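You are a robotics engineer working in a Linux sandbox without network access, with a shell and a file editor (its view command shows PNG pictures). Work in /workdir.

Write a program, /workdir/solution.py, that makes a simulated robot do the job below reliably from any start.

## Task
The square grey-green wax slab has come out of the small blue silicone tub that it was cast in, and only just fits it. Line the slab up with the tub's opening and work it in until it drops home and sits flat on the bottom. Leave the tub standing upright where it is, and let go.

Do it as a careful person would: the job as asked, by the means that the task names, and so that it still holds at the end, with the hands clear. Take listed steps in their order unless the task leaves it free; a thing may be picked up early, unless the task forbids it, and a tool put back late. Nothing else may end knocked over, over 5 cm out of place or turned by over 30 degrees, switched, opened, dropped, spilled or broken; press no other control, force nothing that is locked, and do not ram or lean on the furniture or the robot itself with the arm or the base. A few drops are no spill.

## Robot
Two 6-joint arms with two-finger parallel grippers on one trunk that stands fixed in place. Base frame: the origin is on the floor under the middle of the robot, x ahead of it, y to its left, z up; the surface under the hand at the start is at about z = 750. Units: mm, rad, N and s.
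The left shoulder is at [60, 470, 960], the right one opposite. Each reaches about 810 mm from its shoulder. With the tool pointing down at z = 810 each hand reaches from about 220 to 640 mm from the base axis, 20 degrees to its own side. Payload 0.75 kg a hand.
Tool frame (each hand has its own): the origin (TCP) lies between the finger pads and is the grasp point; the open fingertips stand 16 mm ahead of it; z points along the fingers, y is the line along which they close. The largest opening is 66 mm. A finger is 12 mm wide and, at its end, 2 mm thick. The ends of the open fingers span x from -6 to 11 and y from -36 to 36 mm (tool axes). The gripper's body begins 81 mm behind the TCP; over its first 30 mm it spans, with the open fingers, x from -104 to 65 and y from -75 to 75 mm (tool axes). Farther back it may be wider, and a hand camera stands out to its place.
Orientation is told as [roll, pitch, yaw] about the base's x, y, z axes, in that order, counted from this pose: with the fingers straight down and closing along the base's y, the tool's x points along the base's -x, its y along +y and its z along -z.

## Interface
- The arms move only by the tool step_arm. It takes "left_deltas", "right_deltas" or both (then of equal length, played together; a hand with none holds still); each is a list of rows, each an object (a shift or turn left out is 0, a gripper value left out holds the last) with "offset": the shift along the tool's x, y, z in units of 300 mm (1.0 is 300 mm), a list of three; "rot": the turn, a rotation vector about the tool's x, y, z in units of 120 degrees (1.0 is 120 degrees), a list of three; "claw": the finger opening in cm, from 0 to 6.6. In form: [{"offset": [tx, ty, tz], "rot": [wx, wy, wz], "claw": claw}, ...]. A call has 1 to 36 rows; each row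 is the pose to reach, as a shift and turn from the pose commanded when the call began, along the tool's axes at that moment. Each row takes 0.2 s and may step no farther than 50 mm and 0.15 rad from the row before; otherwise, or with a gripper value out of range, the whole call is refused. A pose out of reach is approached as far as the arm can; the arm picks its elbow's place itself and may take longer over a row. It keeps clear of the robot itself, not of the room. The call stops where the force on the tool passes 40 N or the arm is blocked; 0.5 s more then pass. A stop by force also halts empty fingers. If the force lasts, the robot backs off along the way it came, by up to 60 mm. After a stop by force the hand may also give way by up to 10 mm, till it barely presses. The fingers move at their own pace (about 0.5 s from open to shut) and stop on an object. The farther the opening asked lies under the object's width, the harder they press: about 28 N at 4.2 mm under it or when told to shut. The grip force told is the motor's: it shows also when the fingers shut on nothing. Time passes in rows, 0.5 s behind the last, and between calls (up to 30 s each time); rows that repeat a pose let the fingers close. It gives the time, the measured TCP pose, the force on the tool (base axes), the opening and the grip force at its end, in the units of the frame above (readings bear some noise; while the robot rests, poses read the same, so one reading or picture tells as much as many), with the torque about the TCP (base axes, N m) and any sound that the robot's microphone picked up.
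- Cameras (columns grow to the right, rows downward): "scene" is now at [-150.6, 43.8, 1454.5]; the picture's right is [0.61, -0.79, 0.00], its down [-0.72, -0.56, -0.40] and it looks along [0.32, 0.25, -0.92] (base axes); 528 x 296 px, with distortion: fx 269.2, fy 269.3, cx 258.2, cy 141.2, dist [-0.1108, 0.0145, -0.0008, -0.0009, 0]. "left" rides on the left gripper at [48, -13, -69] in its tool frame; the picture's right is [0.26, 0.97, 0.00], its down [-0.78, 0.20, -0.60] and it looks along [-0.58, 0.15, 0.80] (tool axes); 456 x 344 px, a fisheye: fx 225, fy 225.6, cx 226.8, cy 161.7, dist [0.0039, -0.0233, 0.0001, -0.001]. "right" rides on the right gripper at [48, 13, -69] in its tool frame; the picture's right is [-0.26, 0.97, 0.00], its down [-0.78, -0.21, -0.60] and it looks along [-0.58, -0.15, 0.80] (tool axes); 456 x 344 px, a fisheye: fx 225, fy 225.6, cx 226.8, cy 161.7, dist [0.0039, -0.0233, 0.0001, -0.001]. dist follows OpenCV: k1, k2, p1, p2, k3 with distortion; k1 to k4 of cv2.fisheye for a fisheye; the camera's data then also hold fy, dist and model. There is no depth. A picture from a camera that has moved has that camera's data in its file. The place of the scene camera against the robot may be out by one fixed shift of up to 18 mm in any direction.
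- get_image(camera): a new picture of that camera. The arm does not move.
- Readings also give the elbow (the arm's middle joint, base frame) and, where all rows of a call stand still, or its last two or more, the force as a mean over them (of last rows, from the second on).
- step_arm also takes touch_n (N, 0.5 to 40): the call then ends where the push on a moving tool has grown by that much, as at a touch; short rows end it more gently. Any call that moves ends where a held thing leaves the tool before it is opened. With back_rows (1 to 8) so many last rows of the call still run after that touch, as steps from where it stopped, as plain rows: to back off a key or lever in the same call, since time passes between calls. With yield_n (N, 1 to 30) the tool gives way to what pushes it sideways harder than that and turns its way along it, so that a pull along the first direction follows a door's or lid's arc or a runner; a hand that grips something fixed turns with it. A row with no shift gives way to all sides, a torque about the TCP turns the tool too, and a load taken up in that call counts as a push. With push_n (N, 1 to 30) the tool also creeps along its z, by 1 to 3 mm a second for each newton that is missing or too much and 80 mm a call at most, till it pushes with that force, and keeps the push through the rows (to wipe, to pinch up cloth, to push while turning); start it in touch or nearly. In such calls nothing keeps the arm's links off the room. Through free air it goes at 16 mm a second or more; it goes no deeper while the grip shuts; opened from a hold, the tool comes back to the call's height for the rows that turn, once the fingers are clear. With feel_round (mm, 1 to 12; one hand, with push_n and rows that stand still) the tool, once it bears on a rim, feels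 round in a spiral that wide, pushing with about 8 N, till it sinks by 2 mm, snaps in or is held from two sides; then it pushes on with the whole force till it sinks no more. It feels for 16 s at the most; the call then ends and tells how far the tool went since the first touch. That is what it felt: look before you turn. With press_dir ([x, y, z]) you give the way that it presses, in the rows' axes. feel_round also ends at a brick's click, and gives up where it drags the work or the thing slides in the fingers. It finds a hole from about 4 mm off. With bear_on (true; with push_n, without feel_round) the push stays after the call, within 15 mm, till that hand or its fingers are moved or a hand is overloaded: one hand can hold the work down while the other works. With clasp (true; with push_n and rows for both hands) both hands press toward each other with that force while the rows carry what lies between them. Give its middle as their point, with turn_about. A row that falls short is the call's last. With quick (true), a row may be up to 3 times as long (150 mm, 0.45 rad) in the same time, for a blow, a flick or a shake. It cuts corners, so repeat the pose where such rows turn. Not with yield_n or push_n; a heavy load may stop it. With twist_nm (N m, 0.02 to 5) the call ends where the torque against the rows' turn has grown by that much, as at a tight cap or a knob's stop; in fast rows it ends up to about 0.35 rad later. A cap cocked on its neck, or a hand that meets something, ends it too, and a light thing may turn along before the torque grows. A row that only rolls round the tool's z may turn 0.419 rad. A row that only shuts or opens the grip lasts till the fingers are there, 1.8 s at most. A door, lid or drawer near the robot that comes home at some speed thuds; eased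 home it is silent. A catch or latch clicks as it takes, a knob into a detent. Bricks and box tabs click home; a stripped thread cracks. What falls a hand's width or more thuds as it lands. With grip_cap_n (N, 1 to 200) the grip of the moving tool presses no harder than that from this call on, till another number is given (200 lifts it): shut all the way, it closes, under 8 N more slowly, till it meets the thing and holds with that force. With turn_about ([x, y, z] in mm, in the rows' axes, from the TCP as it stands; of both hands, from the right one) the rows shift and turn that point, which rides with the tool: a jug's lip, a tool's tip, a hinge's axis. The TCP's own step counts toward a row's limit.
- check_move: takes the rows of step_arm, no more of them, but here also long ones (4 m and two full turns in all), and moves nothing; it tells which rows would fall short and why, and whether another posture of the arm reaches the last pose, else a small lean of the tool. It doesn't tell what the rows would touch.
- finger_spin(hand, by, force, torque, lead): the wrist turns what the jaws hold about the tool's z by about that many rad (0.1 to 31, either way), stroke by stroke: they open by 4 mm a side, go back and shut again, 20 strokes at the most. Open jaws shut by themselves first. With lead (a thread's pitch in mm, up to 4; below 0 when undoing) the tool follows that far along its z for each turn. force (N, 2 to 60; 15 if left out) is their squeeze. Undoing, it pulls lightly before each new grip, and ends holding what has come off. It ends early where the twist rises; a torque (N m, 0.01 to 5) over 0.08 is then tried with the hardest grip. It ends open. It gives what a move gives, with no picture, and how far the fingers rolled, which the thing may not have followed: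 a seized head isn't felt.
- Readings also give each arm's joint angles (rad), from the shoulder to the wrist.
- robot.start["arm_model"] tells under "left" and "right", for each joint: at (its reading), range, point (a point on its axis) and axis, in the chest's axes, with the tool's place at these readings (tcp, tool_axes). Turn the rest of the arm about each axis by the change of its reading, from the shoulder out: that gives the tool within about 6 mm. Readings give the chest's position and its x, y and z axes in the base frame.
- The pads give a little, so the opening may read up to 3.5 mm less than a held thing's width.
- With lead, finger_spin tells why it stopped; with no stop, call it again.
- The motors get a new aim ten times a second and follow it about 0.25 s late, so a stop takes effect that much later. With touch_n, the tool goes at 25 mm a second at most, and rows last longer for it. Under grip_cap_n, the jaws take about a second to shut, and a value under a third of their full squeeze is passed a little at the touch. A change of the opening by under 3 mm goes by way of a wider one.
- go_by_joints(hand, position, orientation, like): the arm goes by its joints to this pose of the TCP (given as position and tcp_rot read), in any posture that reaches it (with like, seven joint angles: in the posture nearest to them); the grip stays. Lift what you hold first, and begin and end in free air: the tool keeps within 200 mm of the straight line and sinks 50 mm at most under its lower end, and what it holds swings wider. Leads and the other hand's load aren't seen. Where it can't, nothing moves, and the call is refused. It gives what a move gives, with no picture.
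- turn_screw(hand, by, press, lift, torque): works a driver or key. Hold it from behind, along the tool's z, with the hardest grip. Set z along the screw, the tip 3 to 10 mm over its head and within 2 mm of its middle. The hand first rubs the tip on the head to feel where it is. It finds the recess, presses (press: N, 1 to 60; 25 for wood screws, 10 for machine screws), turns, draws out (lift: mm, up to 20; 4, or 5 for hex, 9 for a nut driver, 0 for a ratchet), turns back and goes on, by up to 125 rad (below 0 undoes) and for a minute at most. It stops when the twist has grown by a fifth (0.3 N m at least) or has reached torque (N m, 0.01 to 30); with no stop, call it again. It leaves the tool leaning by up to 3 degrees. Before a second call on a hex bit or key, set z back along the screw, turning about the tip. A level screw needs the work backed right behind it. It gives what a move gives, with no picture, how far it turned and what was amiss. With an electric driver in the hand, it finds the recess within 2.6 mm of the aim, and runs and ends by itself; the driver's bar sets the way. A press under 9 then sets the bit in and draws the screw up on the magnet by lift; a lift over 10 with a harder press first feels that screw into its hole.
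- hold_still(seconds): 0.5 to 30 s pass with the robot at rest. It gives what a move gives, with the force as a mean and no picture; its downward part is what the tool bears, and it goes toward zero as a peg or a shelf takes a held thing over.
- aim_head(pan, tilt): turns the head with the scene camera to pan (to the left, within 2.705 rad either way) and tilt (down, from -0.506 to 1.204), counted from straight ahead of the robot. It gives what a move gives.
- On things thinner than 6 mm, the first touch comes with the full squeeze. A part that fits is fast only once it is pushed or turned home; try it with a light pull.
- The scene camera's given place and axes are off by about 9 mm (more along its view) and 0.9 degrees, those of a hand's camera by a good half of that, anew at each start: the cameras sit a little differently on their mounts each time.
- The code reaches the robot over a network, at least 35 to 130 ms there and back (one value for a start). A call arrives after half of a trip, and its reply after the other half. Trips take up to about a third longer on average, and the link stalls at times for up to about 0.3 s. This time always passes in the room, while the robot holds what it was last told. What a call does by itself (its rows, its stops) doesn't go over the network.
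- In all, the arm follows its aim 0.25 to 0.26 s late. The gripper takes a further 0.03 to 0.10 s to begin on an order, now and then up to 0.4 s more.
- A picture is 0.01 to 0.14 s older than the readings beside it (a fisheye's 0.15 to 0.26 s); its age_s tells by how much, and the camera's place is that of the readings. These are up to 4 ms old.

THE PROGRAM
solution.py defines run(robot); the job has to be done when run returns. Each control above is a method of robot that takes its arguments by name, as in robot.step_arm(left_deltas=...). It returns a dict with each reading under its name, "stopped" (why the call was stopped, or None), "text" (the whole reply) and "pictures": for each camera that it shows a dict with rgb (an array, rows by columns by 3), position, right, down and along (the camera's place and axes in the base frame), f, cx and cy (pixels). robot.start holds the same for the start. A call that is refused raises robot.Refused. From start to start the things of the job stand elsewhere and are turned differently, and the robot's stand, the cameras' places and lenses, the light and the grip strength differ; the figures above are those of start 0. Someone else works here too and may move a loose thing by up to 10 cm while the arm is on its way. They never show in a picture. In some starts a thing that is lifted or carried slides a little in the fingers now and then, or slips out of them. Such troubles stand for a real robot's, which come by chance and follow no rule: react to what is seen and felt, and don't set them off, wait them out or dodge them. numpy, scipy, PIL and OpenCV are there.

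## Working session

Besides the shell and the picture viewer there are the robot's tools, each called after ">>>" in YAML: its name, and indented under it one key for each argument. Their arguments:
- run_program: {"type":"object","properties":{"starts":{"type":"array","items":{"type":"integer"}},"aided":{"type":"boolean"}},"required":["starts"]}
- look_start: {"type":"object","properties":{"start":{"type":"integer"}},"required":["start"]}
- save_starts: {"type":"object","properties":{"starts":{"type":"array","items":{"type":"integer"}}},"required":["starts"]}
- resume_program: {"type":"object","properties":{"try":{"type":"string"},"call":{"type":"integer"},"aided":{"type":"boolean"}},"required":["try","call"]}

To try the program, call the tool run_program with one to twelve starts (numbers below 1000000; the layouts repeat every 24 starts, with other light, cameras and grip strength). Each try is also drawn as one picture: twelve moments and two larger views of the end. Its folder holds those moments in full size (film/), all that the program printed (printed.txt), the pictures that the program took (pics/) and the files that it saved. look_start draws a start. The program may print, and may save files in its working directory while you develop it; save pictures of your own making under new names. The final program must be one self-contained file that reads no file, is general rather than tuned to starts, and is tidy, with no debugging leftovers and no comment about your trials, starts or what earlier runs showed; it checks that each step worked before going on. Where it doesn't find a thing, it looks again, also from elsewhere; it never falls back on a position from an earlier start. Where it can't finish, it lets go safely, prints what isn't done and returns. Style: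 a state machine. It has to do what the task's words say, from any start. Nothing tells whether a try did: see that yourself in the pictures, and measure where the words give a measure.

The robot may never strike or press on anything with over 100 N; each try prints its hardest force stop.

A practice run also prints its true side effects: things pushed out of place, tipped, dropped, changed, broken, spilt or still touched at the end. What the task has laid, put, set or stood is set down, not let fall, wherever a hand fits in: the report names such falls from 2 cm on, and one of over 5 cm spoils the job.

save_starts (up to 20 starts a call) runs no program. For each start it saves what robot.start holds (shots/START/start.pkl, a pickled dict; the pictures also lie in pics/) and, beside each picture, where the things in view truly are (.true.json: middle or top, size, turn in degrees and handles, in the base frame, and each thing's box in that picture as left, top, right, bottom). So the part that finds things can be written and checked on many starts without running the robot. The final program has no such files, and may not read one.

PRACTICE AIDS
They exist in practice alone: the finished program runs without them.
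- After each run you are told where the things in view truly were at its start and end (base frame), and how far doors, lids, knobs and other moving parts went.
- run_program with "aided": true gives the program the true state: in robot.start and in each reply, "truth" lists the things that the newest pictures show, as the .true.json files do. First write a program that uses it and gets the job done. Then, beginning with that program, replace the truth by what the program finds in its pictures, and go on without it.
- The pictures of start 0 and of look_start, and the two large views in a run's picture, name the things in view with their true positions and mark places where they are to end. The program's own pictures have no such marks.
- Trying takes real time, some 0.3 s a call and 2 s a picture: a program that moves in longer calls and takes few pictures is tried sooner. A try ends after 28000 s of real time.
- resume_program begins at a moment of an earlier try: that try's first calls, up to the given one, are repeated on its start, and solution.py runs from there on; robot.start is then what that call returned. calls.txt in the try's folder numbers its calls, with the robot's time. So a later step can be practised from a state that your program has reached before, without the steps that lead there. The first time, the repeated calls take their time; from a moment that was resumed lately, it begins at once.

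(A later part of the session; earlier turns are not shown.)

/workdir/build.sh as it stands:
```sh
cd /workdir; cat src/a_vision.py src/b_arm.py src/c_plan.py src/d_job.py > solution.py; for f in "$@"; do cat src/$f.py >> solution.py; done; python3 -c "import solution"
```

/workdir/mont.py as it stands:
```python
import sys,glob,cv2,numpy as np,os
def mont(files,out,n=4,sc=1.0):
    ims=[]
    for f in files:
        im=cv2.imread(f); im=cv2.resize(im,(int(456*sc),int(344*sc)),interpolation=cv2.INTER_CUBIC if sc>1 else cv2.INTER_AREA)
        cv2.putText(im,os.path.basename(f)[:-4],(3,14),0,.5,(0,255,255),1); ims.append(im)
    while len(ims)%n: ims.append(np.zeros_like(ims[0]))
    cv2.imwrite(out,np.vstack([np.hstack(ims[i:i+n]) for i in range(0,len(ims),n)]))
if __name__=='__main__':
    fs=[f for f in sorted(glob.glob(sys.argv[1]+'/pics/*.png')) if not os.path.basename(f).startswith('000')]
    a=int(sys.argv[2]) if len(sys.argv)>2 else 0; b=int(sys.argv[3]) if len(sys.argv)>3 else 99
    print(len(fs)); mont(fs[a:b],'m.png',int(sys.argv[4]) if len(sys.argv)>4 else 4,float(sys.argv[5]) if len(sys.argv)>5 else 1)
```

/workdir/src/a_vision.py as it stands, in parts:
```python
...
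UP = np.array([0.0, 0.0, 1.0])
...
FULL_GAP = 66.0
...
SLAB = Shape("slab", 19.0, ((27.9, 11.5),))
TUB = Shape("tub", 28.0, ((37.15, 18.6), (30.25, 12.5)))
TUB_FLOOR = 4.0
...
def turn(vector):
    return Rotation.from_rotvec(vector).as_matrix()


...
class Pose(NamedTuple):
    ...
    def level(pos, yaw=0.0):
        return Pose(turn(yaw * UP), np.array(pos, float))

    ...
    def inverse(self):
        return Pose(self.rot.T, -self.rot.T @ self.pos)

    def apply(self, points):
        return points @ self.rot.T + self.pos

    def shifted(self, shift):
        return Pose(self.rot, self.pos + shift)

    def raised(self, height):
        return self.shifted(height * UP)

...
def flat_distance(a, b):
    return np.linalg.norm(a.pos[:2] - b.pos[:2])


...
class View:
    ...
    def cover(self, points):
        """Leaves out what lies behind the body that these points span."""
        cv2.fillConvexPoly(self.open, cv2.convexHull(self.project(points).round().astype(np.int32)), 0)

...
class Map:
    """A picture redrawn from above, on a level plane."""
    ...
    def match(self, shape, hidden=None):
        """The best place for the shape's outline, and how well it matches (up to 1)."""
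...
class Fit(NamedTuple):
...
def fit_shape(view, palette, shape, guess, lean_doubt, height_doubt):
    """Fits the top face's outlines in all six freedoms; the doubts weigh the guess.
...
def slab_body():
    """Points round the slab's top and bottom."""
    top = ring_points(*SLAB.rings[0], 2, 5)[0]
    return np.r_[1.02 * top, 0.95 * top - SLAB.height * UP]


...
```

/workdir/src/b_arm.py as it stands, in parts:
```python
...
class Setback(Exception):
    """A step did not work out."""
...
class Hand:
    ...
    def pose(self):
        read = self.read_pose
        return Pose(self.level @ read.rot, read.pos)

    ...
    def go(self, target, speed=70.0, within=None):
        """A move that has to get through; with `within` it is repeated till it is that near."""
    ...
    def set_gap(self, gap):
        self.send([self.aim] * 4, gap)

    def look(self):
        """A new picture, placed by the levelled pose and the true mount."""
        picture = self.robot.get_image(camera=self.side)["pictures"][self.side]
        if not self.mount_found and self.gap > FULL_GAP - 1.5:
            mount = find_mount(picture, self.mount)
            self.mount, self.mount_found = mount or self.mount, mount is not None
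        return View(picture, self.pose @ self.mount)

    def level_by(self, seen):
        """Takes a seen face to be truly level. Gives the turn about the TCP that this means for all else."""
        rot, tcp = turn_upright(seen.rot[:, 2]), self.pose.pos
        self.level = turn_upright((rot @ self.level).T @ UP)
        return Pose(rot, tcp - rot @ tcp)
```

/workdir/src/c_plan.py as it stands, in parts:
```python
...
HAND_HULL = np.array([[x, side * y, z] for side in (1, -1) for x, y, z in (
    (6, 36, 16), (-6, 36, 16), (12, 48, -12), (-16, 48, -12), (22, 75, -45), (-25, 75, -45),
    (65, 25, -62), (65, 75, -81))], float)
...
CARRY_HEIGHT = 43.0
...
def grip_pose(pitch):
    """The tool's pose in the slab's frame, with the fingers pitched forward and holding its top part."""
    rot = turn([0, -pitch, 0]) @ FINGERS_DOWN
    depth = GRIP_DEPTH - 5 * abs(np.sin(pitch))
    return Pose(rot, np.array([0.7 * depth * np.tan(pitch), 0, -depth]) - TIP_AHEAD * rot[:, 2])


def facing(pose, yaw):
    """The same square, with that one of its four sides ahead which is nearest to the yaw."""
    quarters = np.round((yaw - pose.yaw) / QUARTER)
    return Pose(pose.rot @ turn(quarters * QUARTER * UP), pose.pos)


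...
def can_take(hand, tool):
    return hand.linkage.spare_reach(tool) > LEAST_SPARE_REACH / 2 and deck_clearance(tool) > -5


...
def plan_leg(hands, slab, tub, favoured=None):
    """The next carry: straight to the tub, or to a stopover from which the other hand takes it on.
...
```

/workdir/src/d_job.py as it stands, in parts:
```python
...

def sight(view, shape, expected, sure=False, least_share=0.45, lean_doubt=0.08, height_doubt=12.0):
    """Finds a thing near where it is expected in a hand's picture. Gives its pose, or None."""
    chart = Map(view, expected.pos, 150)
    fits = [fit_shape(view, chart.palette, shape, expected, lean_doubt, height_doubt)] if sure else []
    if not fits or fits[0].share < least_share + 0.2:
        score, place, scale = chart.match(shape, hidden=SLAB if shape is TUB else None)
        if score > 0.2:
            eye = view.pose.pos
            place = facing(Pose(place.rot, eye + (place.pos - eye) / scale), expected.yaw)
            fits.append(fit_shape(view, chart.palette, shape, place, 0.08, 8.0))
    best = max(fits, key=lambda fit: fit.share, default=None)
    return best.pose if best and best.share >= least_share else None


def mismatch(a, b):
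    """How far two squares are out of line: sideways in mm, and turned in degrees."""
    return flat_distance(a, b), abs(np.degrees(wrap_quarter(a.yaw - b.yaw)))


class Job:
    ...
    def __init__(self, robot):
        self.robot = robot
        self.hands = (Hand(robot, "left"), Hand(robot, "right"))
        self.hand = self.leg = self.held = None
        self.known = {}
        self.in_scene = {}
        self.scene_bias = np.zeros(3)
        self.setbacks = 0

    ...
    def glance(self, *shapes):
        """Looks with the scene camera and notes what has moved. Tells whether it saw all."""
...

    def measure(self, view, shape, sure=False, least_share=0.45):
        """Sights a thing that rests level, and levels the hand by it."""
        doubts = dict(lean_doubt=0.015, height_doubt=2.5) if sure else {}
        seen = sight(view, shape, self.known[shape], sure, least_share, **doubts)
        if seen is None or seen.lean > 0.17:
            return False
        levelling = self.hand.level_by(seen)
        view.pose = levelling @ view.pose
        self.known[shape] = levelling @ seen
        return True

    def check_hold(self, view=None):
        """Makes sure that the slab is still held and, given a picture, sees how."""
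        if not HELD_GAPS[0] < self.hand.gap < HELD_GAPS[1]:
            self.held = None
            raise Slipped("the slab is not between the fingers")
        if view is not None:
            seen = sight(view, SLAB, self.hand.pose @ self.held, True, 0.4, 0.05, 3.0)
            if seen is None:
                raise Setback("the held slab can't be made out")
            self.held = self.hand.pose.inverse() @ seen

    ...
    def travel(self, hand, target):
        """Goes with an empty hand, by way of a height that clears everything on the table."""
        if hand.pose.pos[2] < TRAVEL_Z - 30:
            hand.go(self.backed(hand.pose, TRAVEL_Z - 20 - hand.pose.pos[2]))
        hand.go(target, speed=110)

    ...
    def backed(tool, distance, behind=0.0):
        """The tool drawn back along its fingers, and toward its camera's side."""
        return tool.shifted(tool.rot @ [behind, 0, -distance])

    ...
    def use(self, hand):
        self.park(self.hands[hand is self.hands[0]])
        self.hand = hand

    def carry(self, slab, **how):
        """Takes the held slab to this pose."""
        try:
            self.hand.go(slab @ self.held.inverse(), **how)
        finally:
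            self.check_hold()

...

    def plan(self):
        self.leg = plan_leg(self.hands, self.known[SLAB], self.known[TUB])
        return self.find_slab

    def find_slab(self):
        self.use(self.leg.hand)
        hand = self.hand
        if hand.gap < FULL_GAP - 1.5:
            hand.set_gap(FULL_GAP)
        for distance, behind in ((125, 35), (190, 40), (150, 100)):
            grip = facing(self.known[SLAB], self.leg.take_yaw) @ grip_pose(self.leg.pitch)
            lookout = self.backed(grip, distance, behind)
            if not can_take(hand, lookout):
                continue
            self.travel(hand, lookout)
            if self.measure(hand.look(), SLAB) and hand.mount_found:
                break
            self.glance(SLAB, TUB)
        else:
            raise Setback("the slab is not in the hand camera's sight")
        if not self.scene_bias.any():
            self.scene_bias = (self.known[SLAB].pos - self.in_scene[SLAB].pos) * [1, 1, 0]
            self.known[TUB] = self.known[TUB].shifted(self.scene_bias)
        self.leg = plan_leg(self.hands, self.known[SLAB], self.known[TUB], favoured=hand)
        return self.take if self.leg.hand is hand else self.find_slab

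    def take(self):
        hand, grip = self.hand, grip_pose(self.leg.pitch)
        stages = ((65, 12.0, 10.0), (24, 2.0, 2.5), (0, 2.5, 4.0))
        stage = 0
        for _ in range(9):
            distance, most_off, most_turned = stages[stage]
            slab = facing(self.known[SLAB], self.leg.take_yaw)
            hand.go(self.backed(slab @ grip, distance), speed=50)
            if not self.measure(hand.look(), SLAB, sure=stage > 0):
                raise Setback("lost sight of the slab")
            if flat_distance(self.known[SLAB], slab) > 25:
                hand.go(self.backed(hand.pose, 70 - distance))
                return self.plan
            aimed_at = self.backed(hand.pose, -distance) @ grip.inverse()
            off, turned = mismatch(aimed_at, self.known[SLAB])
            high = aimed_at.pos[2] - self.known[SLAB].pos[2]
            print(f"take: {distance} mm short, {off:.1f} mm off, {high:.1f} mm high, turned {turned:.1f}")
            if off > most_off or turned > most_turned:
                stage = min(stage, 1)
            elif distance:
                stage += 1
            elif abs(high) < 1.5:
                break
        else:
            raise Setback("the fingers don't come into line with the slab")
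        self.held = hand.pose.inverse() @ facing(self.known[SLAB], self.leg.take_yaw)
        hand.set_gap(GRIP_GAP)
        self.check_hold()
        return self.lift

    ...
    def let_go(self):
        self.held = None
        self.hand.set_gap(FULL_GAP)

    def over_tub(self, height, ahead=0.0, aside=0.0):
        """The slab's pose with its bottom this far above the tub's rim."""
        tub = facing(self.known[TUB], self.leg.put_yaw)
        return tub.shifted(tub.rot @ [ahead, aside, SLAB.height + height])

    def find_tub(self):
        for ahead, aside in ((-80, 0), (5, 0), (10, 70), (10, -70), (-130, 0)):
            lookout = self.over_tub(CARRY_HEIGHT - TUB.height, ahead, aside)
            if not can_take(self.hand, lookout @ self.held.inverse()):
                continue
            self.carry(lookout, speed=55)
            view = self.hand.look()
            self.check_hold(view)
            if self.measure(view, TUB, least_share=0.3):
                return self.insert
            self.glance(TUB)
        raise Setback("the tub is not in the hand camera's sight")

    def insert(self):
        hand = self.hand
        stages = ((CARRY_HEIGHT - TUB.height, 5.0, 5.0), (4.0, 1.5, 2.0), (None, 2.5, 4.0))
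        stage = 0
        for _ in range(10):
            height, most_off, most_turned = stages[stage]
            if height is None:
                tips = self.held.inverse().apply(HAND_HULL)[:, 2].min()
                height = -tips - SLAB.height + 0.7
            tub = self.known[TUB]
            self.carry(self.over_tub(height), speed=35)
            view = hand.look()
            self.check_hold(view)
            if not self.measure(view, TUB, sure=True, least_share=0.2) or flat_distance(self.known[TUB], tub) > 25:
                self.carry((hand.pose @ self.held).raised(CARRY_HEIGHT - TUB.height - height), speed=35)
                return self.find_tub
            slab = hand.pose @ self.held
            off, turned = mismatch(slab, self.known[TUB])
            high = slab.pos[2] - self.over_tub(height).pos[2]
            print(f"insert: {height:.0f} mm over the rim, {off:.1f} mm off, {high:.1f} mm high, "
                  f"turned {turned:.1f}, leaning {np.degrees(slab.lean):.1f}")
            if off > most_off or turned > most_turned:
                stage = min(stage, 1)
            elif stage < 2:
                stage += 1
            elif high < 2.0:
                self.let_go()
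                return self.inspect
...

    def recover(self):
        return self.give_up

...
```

View /workdir/m.png

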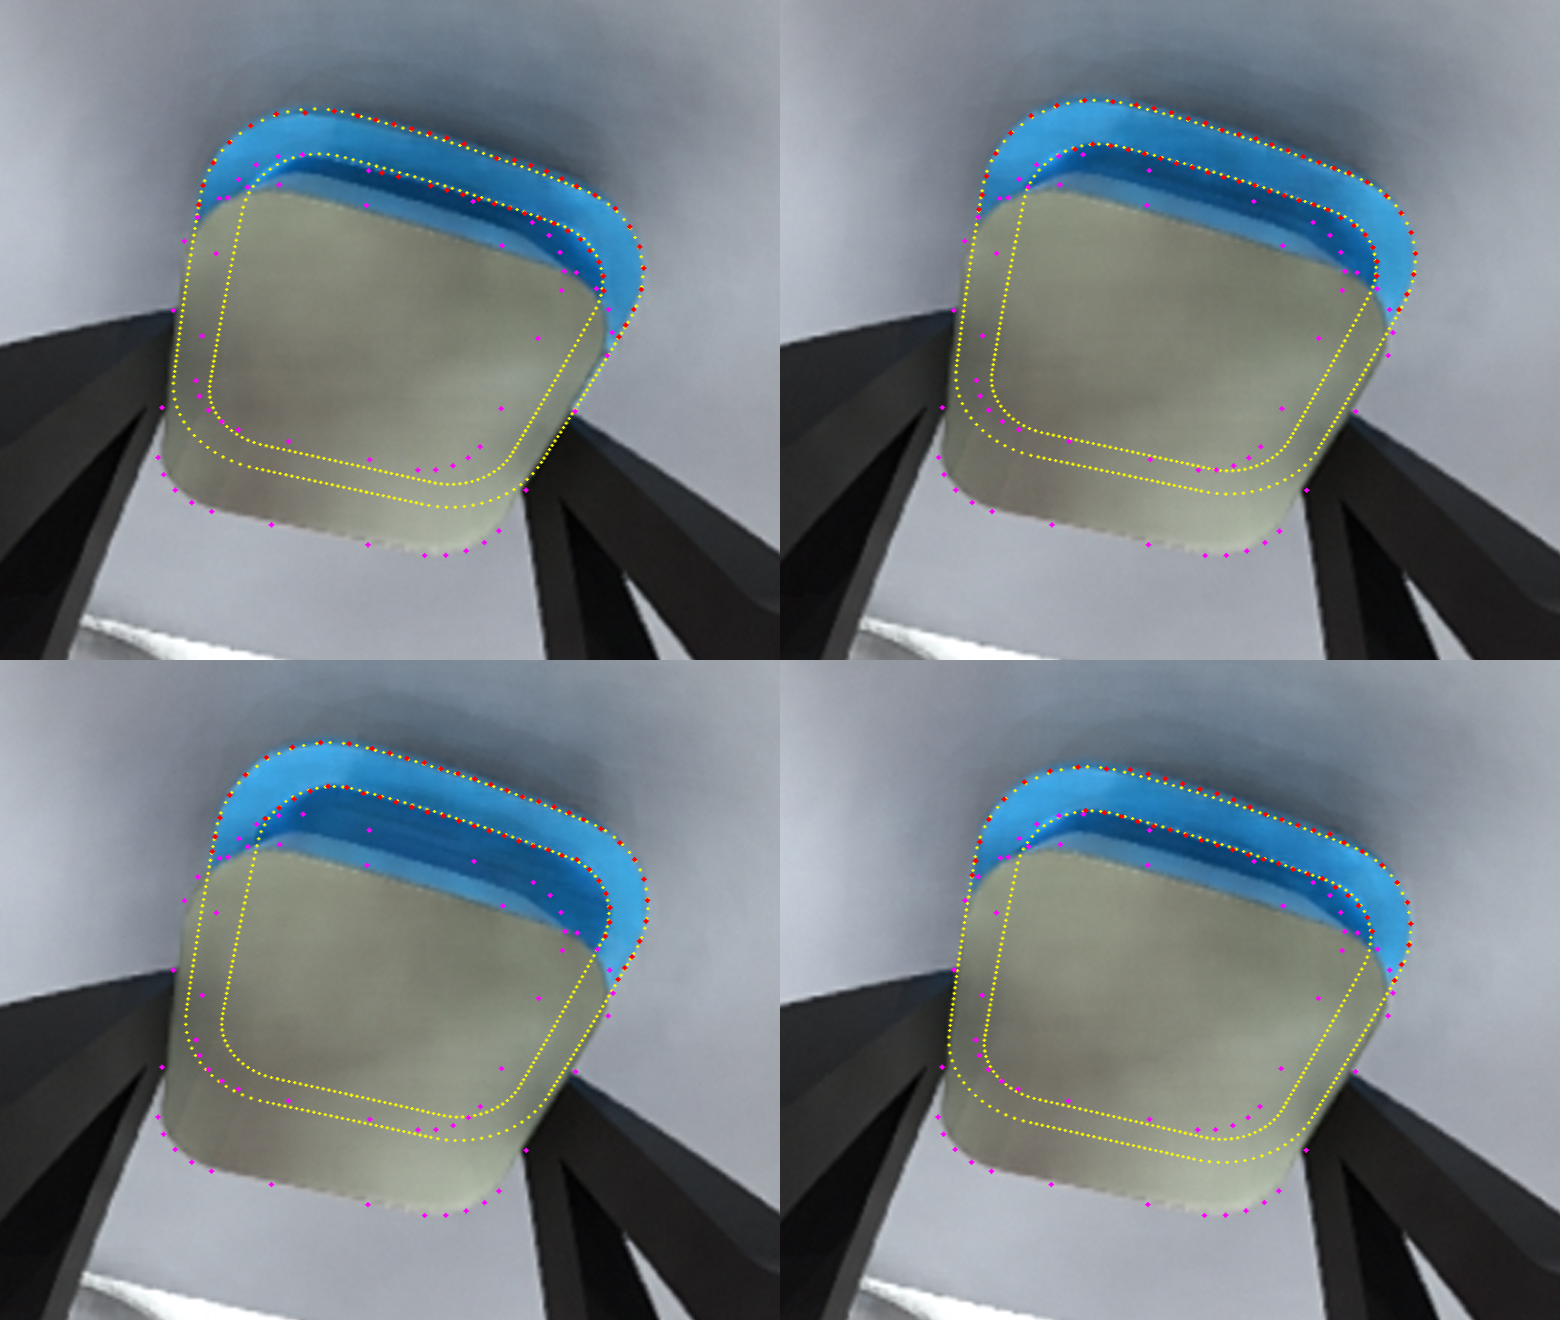

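```bash
cd /workdir && sed -i 's/0.95 \* top - SLAB.height/0.93 * top - SLAB.height/' src/a_vision.py && python3 - <<'EOF'
p='src/d_job.py'; s=open(p).read()
a=s.index('def sight('); b=s.index('def mismatch')
s=s[:a]+'''def sight(view, shape, expected, lean_doubt=0.08, height_doubt=12.0):
    """Finds a thing in a hand's picture, first near where it is expected. Gives its pose, or None."""
    chart = Map(view, expected.pos, 150)

    def fits():
        yield fit_shape(view, chart.palette, shape, expected, lean_doubt, height_doubt)
        score, place, scale = chart.match(shape, hidden=SLAB if shape is TUB else None)
        if score > 0.2:
            eye = view.pose.pos
            place = facing(Pose(place.rot, eye + (place.pos - eye) / scale), expected.yaw)
            yield fit_shape(view, chart.palette, shape, place, max(lean_doubt, 0.03), 8.0)
        for reach in (6, 12):
            for angle in np.arange(0, 2 * np.pi, 6 / reach):
                near = expected.shifted(turn(angle * UP) @ [reach, 0, 0])
                yield fit_shape(view, chart.palette, shape, near, lean_doubt, height_doubt)

    best = Fit(None, 0.55)
    for fit in fits():
        best = max(best, fit, key=lambda one: one.share)
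        if best.share > 0.8:
            break
    return best.pose


'''+s[b:]
a=s.index('    def measure('); b=s.index('    def check_hold')
s=s[:a]+'''    def measure(self, view, shape):
        """Sights a thing that rests level, and levels the hand by it."""
        seen = sight(view, shape, self.known[shape])
        if seen is None or seen.lean > 0.17:
            return False
        levelling = self.hand.level_by(seen)
        view.pose = levelling @ view.pose
        self.known[shape] = levelling @ seen
        return True

    def measure_past_slab(self):
        """Sees how the slab is held, and where the tub is from what shows of it beside the slab."""
        view = self.hand.look()
        self.check_hold(view)
        view.cover((self.hand.pose @ self.held).apply(slab_body()))
        seen = sight(view, TUB, self.known[TUB], 0.015, 2.5)
        if seen is not None:
            self.known[TUB] = Pose.level(seen.pos, seen.yaw)
        return seen is not None

    def find(self, shape, yaw):
        """Brings the empty hand's camera over a thing, trying one lookout after another."""
        self.use(self.leg.hand)
        hand = self.hand
        if hand.gap < FULL_GAP - 1.5:
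            hand.set_gap(FULL_GAP)
        for distance, behind in ((125, 35), (190, 40), (150, 100)):
            lookout = self.backed(facing(self.known[shape], yaw) @ grip_pose(self.leg.pitch), distance, behind)
            if can_take(hand, lookout):
                self.travel(hand, lookout)
                if self.measure(hand.look(), shape) and hand.mount_found:
                    break
                self.glance(SLAB, TUB)
        else:
            raise Setback(f"the {shape.name} is not in the hand camera's sight")
        if not self.scene_bias.any():
            self.scene_bias = (self.known[shape].pos - self.in_scene[shape].pos) * [1, 1, 0]
            other = TUB if shape is SLAB else SLAB
            self.known[other] = self.known[other].shifted(self.scene_bias)

    def plan_holds(self):
        """Plans anew from what is known now. Tells whether hand and goal stay the same."""
        old, self.leg = self.leg, plan_leg(self.hands, self.known[SLAB], self.known[TUB], favoured=self.hand)
        return self.leg.hand is old.hand and bool(self.leg.stopover) == bool(old.stopover)

'''+s[b:]
s=s.replace("seen = sight(view, SLAB, self.hand.pose @ self.held, True, 0.4, 0.05, 3.0)","seen = sight(view, SLAB, self.hand.pose @ self.held, 0.05, 3.0)")
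a=s.index('    def plan(self)'); b=s.index('    def take(self)')
s=s[:a]+'''    def plan(self):
        self.plan_holds() if self.leg else setattr(self, "leg", plan_leg(self.hands, self.known[SLAB], self.known[TUB]))
        return self.find_slab if self.leg.stopover or self.leg.hand in self.tub_level else self.size_up_tub

    def size_up_tub(self):
        """While the whole tub can be seen, learns how the hand must be read to be level there."""
        self.find(TUB, self.leg.put_yaw)
        hand = self.hand
        if not self.plan_holds():
            return self.plan
        hand.go(self.backed(facing(self.known[TUB], self.leg.put_yaw) @ grip_pose(self.leg.pitch), 50), speed=50)
        if not self.measure(hand.look(), TUB):
            raise Setback("lost sight of the tub")
        self.tub_level[hand] = hand.level
        return self.find_slab

    def find_slab(self):
        self.find(SLAB, self.leg.take_yaw)
        return self.take if self.plan_holds() else self.plan

'''+s[b:]
s=s.replace("self.measure(hand.look(), SLAB, sure=stage > 0)","self.measure(hand.look(), SLAB)")
s=s.replace("        self.in_scene = {}\n","        self.in_scene = {}\n        self.tub_level = {}\n")
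a=s.index('    def find_tub(self)'); b=s.index('    def recover(self)')
s=s[:a]+'''    def find_tub(self):
        self.hand.level = self.tub_level[self.hand]
        for ahead, aside in ((3, 0), (-80, 0), (10, 70), (10, -70), (-130, 0)):
            lookout = self.over_tub(CARRY_HEIGHT - TUB.height, ahead, aside)
            if not can_take(self.hand, lookout @ self.held.inverse()):
                continue
            self.carry(lookout, speed=55)
            if self.measure_past_slab():
                return self.insert
            self.glance(TUB)
        raise Setback("the tub is not in the hand camera's sight")

    def insert(self):
        hand = self.hand
        stages = ((CARRY_HEIGHT - TUB.height, 5.0, 5.0), (4.0, 1.5, 2.0), (None, 2.5, 4.0))
        stage = int(mismatch(hand.pose @ self.held, self.known[TUB])[0] < 8)
        for _ in range(10):
            height, most_off, most_turned = stages[stage]
            if height is None:
                tips = self.held.inverse().apply(HAND_HULL)[:, 2].min()
                height = -tips - SLAB.height + 0.7
            tub = self.known[TUB]
            self.carry(self.over_tub(height), speed=35)
            if not self.measure_past_slab() or flat_distance(self.known[TUB], tub) > 25:
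                self.carry((hand.pose @ self.held).raised(CARRY_HEIGHT - TUB.height - height), speed=35)
                raise Setback("lost sight of the tub")
            slab = hand.pose @ self.held
            off, turned = mismatch(slab, self.known[TUB])
            high = slab.pos[2] - self.over_tub(height).pos[2]
            print(f"insert: {height:.0f} mm over the rim, {off:.1f} mm off, {high:.1f} mm high, "
                  f"turned {turned:.1f}, leaning {np.degrees(slab.lean):.1f}")
            if off > most_off or turned > most_turned:
                stage = min(stage, 1)
            elif stage < 2:
                stage += 1
            elif high < 2.0:
                self.let_go()
                return self.inspect
        raise Setback("the slab doesn't come into line with the tub")

    def inspect(self):
        hand = self.hand
        hand.go(hand.pose.raised(20), speed=35)
        tub = facing(self.known[TUB], self.leg.put_yaw)
        hand.go(self.backed(tub @ grip_pose(self.leg.pitch), 50))
        view = hand.look()
        self.measure(view, TUB)
        tub = self.known[TUB]
        slab = sight(view, SLAB, tub.raised(TUB_FLOOR + SLAB.height - TUB.height))
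        if slab:
            print("inspect", (tub.inverse() @ slab).pos.round(1), np.degrees(slab.lean).round(1), mismatch(slab, tub))
        return self.finish

'''+s[b:]
open(p,'w').write(s)
EOF
sh build.sh z_dev && python3 -c "import solution"
```

```text
(no output)
```

>>> run_program:
  starts: [15,0]
  aided: true

```text
start 15: the program ran to its end; ended at 56 s after 33 calls; force stops 0; side effects: none; picture: runs/007_start15/film.png
truly, at the start (base frame, mm): grey-green wax slab middle [364.0, 174.0, 759.0], turned -171.0 degrees; blue tub top [358.0, 55.0, 754.0], turned 3.0 degrees; blue silicone tub middle [358.0, 55.0, 764.0], turned 3.0 degrees; brown mailer box middle [602.0, 450.0, 763.0], turned -88.0 degrees; round candle glass middle [610.0, 310.0, 773.0], turned -90.0 degrees; tabbed wick middle [650.0, 365.0, 785.0], turned -90.0 degrees; seven-cup succulent mould middle [611.0, -13.0, 836.0], turned -80.0 degrees; tabbed wick middle [682.0, 377.0, 785.0], turned -90.0 degrees; tabbed wick middle [714.0, 389.0, 785.0], turned -90.0 degrees; round candle glass middle [700.0, 315.0, 773.0], turned -90.0 degrees; rubber stamp middle [710.0, 450.0, 789.0], turned -85.0 degrees; ink pad middle [650.0, 595.0, 758.0], turned -90.0 degrees; kitchen scale tare button middle [589.0, 120.0, 769.0], slid to -0.0 (shut 0.0, open 2.0); tool case lid middle [673.0, -25.0, 815.0], turned to -0.0 degrees (shut 0.0, open 100.0); kitchen scale middle [675.0, 175.0, 759.0], turned -90.0 degrees; pink heart mould middle [634.0, -191.0, 756.0], turned -87.0 degrees
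truly, at the end (base frame, mm): grey-green wax slab middle [359.0, 58.0, 763.0], turned -177.0 degrees; blue tub top [358.0, 57.0, 754.0], turned 3.0 degrees; blue silicone tub middle [358.0, 57.0, 764.0], turned 3.0 degrees; round candle glass middle [610.0, 310.0, 773.0], turned -90.0 degrees; brown mailer box middle [602.0, 450.0, 763.0], turned -88.0 degrees; small flower mould middle [585.0, -483.0, 756.0], turned -65.0 degrees; flat daisy mould middle [623.0, -411.0, 755.0], turned -77.0 degrees; cactus mould middle [588.0, -538.0, 769.0], turned -90.0 degrees; kitchen scale tare button middle [589.0, 120.0, 769.0], slid to -0.0 (shut 0.0, open 2.0); pink heart mould middle [634.0, -191.0, 756.0], turned -87.0 degrees; round candle glass middle [700.0, 315.0, 773.0], turned -90.0 degrees; rose-shaped wax succulent middle [701.0, -318.0, 759.0], turned -90.0 degrees; heat dial middle [629.0, -583.0, 778.0], turned to 0.0 degrees (shut 0.0, open 252.0); pointed wax succulent middle [702.0, -349.0, 758.0], turned -90.0 degrees
truly, parts that move: kitchen scale tare button slides from 0 (shut) to 2 (open) mm: -0 at the start, -0 to -0 on the way, -0 at the end; tool case lid turns from 0 (shut) to 100 (open) degrees: -0 at the start, -0 to -0 on the way, -0 at the end; heat dial turns from 0 (shut) to 252 (open) degrees: 0 at the start, 0 to 0 on the way, 0 at the end
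err [1.  0.2 0.3] [ 0.4 -0.2 -0.3] F[0.2, -0.4, 4.0] gap53.4
    #27 pic left slab [359.0, 56.0, 780.0] y-177.0 t0  tub [358.0, 55.0, 764.0] y3.0 t0
      fit slab share 0.77 [364.   54.9 790.6] yaw-2.0 lean0.7
      fit slab share 0.77 [364.   54.9 790.6] yaw-2.0 lean0.7
      fit slab share 0.77 [364.   54.9 790.6] yaw-2.0 lean0.7
      fit slab share 0.77 [364.   54.9 790.6] yaw-2.0 lean0.7
      fit slab share 0.77 [364.   54.9 790.6] yaw-2.0 lean0.7
      fit slab share 0.77 [364.   54.9 790.6] yaw-2.0 lean0.7
      fit slab share 0.77 [364.   54.9 790.6] yaw-2.0 lean0.7
      fit slab share 0.77 [364.   54.9 790.6] yaw-2.0 lean0.7
      fit slab share 0.77 [364.   54.9 790.6] yaw-2.0 lean0.7
      fit slab share 0.77 [364.   54.9 790.6] yaw-2.0 lean0.7
      fit slab share 0.77 [364.   54.9 790.6] yaw-2.0 lean0.7
      fit slab share 0.77 [364.   54.9 790.6] yaw-2.0 lean0.7
      fit slab share 0.77 [364.   54.9 790.6] yaw-2.0 lean0.7
      fit slab share 0.76 [364.   54.9 790.6] yaw-1.9 lean0.7
      fit slab share 0.77 [364.   54.9 790.6] yaw-2.0 lean0.7
      fit slab share 0.77 [364.   54.9 790.6] yaw-2.0 lean0.7
      fit slab share 0.10 [352.4  55.4 790.3] yaw1.0 lean0.5
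      fit slab share 0.77 [364.   54.9 790.6] yaw-2.0 lean0.7
      fit slab share 0.77 [364.   54.9 790.6] yaw-2.0 lean0.7
      fit slab share 0.77 [364.   54.9 790.6] yaw-2.0 lean0.7
      fit slab share 0.77 [364.   54.9 790.6] yaw-2.0 lean0.7
      fit slab share 0.77 [364.   54.9 790.6] yaw-2.0 lean0.7
      fit tub share 0.88 [362.8  54.7 778.3] yaw-2.0 lean0.1
insert: -7 mm over the rim, 1.3 mm off, 0.7 mm high, turned 0.1, leaning 0.7
== inspect left pitch8 relay=False
    #29 t47.4 move left [364.  54. 815.] err [ 0.2  1.2 -3. ] [ 0.5 -0.   0. ] F[0.8, 1.6, -9.0] gap65.9
    #30 t49.1 move left [355.  55. 834.] err [ 1.5  0.5 -0.9] [ 0.2 -0.2  0. ] F[11.3, -15.3, -5.1] gap65.9
    #31 pic left slab [359.0, 58.0, 763.0] y-177.0 t0  tub [358.0, 57.0, 764.0] y3.0 t0
      fit tub share 0.95 [363.1  55.7 778.6] yaw-1.5 lean0.3
      fit slab share 1.00 [363.9  56.3 772.5] yaw-1.6 lean0.5
inspect [ 1.   0.8 -6. ] 0.5 (np.float64(1.3091262358767881), np.float64(0.06510000183330686))
== finish left pitch8 relay=False
    #32 t51.5 move left [349.  56. 885.] err [-1.   0.4 -1.8] [ 0.1  0.1 -0.2] F[0.5, 2.4, -8.7] gap65.9
    #33 t55.7 move left [300. 338. 950.] err [ 1.2 -3.2  6.3] [-0.9 -1.2 -0.1] F[9.9, -7.3, -0.6] gap65.9
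Done: the slab sits flat on the bottom of the tub.

start 0: the program ran to its end; ended at 59 s after 31 calls; force stops 0; side effects: none; picture: runs/007_start0/film.png
truly, at the start (base frame, mm): grey-green wax slab middle [252.0, 229.0, 759.0], turned 100.0 degrees; blue tub top [361.0, 18.0, 754.0], turned 80.0 degrees; blue silicone tub middle [361.0, 18.0, 764.0], turned 80.0 degrees; seven-cup succulent mould middle [511.0, -13.0, 836.0], turned -80.0 degrees; brown mailer box middle [502.0, 450.0, 763.0], turned -88.0 degrees; round candle glass middle [510.0, 310.0, 773.0], turned -90.0 degrees; tabbed wick middle [550.0, 365.0, 785.0], turned -90.0 degrees; tabbed wick middle [582.0, 377.0, 785.0], turned -90.0 degrees; tool case lid middle [573.0, -25.0, 815.0], turned to -0.0 degrees (shut 0.0, open 100.0); tabbed wick middle [614.0, 389.0, 785.0], turned -90.0 degrees; white tool case middle [573.0, -25.0, 778.0], turned -90.0 degrees; round candle glass middle [600.0, 315.0, 773.0], turned -90.0 degrees; rubber stamp middle [610.0, 450.0, 789.0], turned -85.0 degrees; ink pad middle [550.0, 595.0, 758.0], turned -90.0 degrees; pink heart mould middle [534.0, -191.0, 756.0], turned -87.0 degrees; kitchen scale middle [575.0, 175.0, 759.0], turned -90.0 degrees
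truly, at the end (base frame, mm): grey-green wax slab middle [361.0, 27.0, 763.0], turned 79.0 degrees; blue tub top [362.0, 27.0, 754.0], turned 79.0 degrees; round candle glass middle [510.0, 310.0, 773.0], turned -90.0 degrees; brown mailer box middle [502.0, 450.0, 763.0], turned -88.0 degrees; small flower mould middle [485.0, -483.0, 756.0], turned -65.0 degrees; flat daisy mould middle [523.0, -411.0, 755.0], turned -77.0 degrees; cactus mould middle [488.0, -538.0, 769.0], turned -90.0 degrees; kitchen scale tare button middle [489.0, 120.0, 769.0], slid to -0.0 (shut 0.0, open 2.0); pink heart mould middle [534.0, -191.0, 756.0], turned -87.0 degrees; round candle glass middle [600.0, 315.0, 773.0], turned -90.0 degrees; tabbed wick middle [614.0, 389.0, 785.0], turned -90.0 degrees; rose-shaped wax succulent middle [601.0, -318.0, 759.0], turned -90.0 degrees; pointed wax succulent middle [602.0, -349.0, 758.0], turned -90.0 degrees; lime wax heart middle [626.0, -283.0, 810.0], turned 159.0 degrees; lime wax heart middle [632.0, -295.0, 803.0], turned 77.0 degrees; kitchen scale middle [575.0, 175.0, 759.0], turned -90.0 degrees
truly, parts that move: tool case lid turns from 0 (shut) to 100 (open) degrees: -0 at the start, -0 to -0 on the way, -0 at the end; kitchen scale tare button slides from 0 (shut) to 2 (open) mm: -0 at the start, -0 to -0 on the way, -0 at the end
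r [-0.1  0.2 -1.9] [-0.1  0.1 -0.3] F[3.7, -6.0, 4.8] gap53.9
    #25 pic left slab [360.0, 18.0, 777.0] y79.0 t1  tub [361.0, 18.0, 764.0] y80.0 t0
      fit slab share 0.71 [362.9  21.6 790.7] yaw-8.3 lean0.4
      fit slab share 0.71 [362.9  21.6 790.7] yaw-8.2 lean0.4
      fit slab share 0.71 [362.9  21.6 790.7] yaw-8.3 lean0.4
      fit slab share 0.71 [362.9  21.6 790.7] yaw-8.3 lean0.4
      fit slab share 0.71 [362.9  21.6 790.7] yaw-8.3 lean0.4
      fit slab share 0.71 [362.9  21.6 790.7] yaw-8.3 lean0.4
      fit slab share 0.71 [362.9  21.6 790.7] yaw-8.3 lean0.4
      fit slab share 0.71 [362.9  21.6 790.7] yaw-8.3 lean0.4
      fit slab share 0.71 [362.9  21.6 790.7] yaw-8.3 lean0.4
      fit slab share 0.71 [362.9  21.6 790.7] yaw-8.3 lean0.4
      fit slab share 0.01 [373.3  26.7 790.8] yaw-7.9 lean0.1
      fit slab share 0.71 [362.9  21.6 790.7] yaw-8.2 lean0.4
      fit slab share 0.71 [362.9  21.6 790.7] yaw-8.3 lean0.4
      fit slab share 0.71 [362.9  21.6 790.7] yaw-8.3 lean0.4
      fit slab share 0.01 [353.1  27.6 790.9] yaw-7.4 lean0.1
      fit slab share 0.14 [351.   23.3 790.5] yaw-8.5 lean0.6
      fit slab share 0.00 [351.6  17.4 790.8] yaw-8.4 lean0.1
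      fit slab share 0.71 [362.9  21.6 790.7] yaw-8.3 lean0.4
      fit slab share 0.71 [362.9  21.6 790.7] yaw-8.3 lean0.4
      fit slab share 0.71 [362.9  21.6 790.7] yaw-8.3 lean0.4
      fit slab share 0.71 [362.9  21.6 790.7] yaw-8.3 lean0.4
      fit slab share 0.71 [362.9  21.6 790.7] yaw-8.3 lean0.4
      fit tub share 0.91 [363.2  21.3 781.7] yaw81.9 lean0.3
insert: -8 mm over the rim, 0.4 mm off, -1.9 mm high, turned 0.2, leaning 0.4
== inspect left pitch0 relay=False
    #27 t50.1 move left [361.  23. 814.] err [-0.5  1.6 -7.6] [ 0.7  0.5 -0.2] F[-0.7, 1.7, -8.4] gap65.7
    #28 t52.1 move left [363.  21. 838.] err [-0.6  1.2 -7. ] [ 0.8  0.4 -0.7] F[-2.1, 3.2, -8.2] gap65.7
    #29 pic left slab [361.0, 27.0, 763.0] y79.0 t0  tub [362.0, 27.0, 764.0] y79.0 t0
      fit tub share 0.87 [363.7  30.9 782.1] yaw80.8 lean0.3
      fit slab share 0.90 [363.2  30.5 776.3] yaw81.5 lean0.4
inspect [-0.5  0.8 -5.8] 0.4 (np.float64(0.8841117840475566), np.float64(0.7550827568976757))
== finish left pitch0 relay=False
    #30 t54.4 move left [363.  22. 885.] err [-1.   0.3 -5.2] [ 0.5  0.3 -0.1] F[-1.7, 3.8, -8.5] gap65.7
    #31 t58.8 move left [300. 338. 950.] err [ 1.1 -2.   6.2] [-1.1 -1.4 -0.2] F[11.8, -6.4, 0.4] gap65.7
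Done: the slab sits flat on the bottom of the tub.
```

```bash
cd /workdir && grep -v "fit slab" runs/007_start0/printed.txt | cut -c1-200 | tail -32; python3 mont.py runs/007_start0 1 13 4 1; tail -12 runs/007_start0/calls.txt | cut -c1-250
```

```text
    #13 t28.1 move left [254. 230. 799.] err [-0.1  0.6  0.8] [ 0.  -0.2 -0.1] F[2.4, -1.4, 5.8] gap66.1
    #14 pic left slab [252.0, 229.0, 759.0] y100.0 t0  tub [361.0, 18.0, 764.0] y80.0 t0
take: 24 mm short, 1.1 mm off, 0.7 mm high, turned 0.5
    #15 t30.1 move left [255. 231. 776.] err [ 0.8 -0.2  0.8] [ 0.1 -0.3 -0.5] F[3.3, -3.6, 5.8] gap66.1
    #16 pic left slab [252.0, 229.0, 759.0] y100.0 t0  tub [361.0, 18.0, 764.0] y80.0 t0
take: 0 mm short, 0.6 mm off, 0.6 mm high, turned 0.7
== lift left pitch0 relay=False held [ 0.   0.6 -6.6] yaw0.7 lean0.2
    #18 t34.2 move left [256. 231. 819.] err [0.6 1.5 3.2] [ 0.1 -0.4 -0. ] F[-1.5, 2.5, -10.6] gap53.9
    #19 pic left slab [254.0, 231.0, 805.0] y100.0 t1  tub [361.0, 18.0, 764.0] y80.0 t0
== find_tub left pitch0 relay=False held [ 0.2  0.  -6. ] yaw0.8 lean0.6
    #20 t40.0 move left [365.  21. 822.] err [-0.4  1.6 -4.4] [ 0.5  0.2 -0. ] F[-14.8, 20.7, 0.4] gap53.9
    #21 pic left slab [363.0, 19.0, 798.0] y79.0 t0  tub [361.0, 18.0, 764.0] y80.0 t0
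      fit tub share 0.98 [362.9  21.3 781.6] yaw81.8 lean0.1
== insert left pitch0 relay=False held [ 0.1  0.1 -6.2] yaw0.8 lean0.7
    #22 t42.6 move left [363.  21. 811.] err [-0.2 -1.1  2.1] [ 0.1 -0.2 -0.3] F[10.3, -14.4, -0.6] gap53.9
    #23 pic left slab [360.0, 17.0, 793.0] y79.0 t1  tub [361.0, 18.0, 764.0] y80.0 t0
      fit tub share 1.00 [363.   21.4 781.8] yaw81.9 lean0.1
insert: 4 mm over the rim, 1.2 mm off, 1.9 mm high, turned 0.4, leaning 0.2
    #24 t45.5 move left [363.  21. 799.] err [-0.1  0.2 -1.9] [-0.1  0.1 -0.3] F[3.7, -6.0, 4.8] gap53.9
    #25 pic left slab [360.0, 18.0, 777.0] y79.0 t1  tub [361.0, 18.0, 764.0] y80.0 t0
      fit tub share 0.91 [363.2  21.3 781.7] yaw81.9 lean0.3
insert: -8 mm over the rim, 0.4 mm off, -1.9 mm high, turned 0.2, leaning 0.4
== inspect left pitch0 relay=False
    #27 t50.1 move left [361.  23. 814.] err [-0.5  1.6 -7.6] [ 0.7  0.5 -0.2] F[-0.7, 1.7, -8.4] gap65.7
    #28 t52.1 move left [363.  21. 838.] err [-0.6  1.2 -7. ] [ 0.8  0.4 -0.7] F[-2.1, 3.2, -8.2] gap65.7
    #29 pic left slab [361.0, 27.0, 763.0] y79.0 t0  tub [362.0, 27.0, 764.0] y79.0 t0
      fit tub share 0.87 [363.7  30.9 782.1] yaw80.8 lean0.3
inspect [-0.5  0.8 -5.8] 0.4 (np.float64(0.8841117840475566), np.float64(0.7550827568976757))
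== finish left pitch0 relay=False
    #30 t54.4 move left [363.  22. 885.] err [-1.   0.3 -5.2] [ 0.5  0.3 -0.1] F[-1.7, 3.8, -8.5] gap65.7
    #31 t58.8 move left [300. 338. 950.] err [ 1.1 -2.   6.2] [-1.1 -1.4 -0.2] F[11.8, -6.4, 0.4] gap65.7
Done: the slab sits flat on the bottom of the tub.
12
20 40.0 s step_arm
21 40.1 s get_image
22 42.6 s step_arm
23 42.6 s get_image
24 45.5 s step_arm
25 45.6 s get_image
26 48.2 s step_arm
27 50.1 s step_arm
28 52.1 s step_arm
29 52.1 s get_image
30 54.4 s step_arm
31 58.8 s step_arm
```

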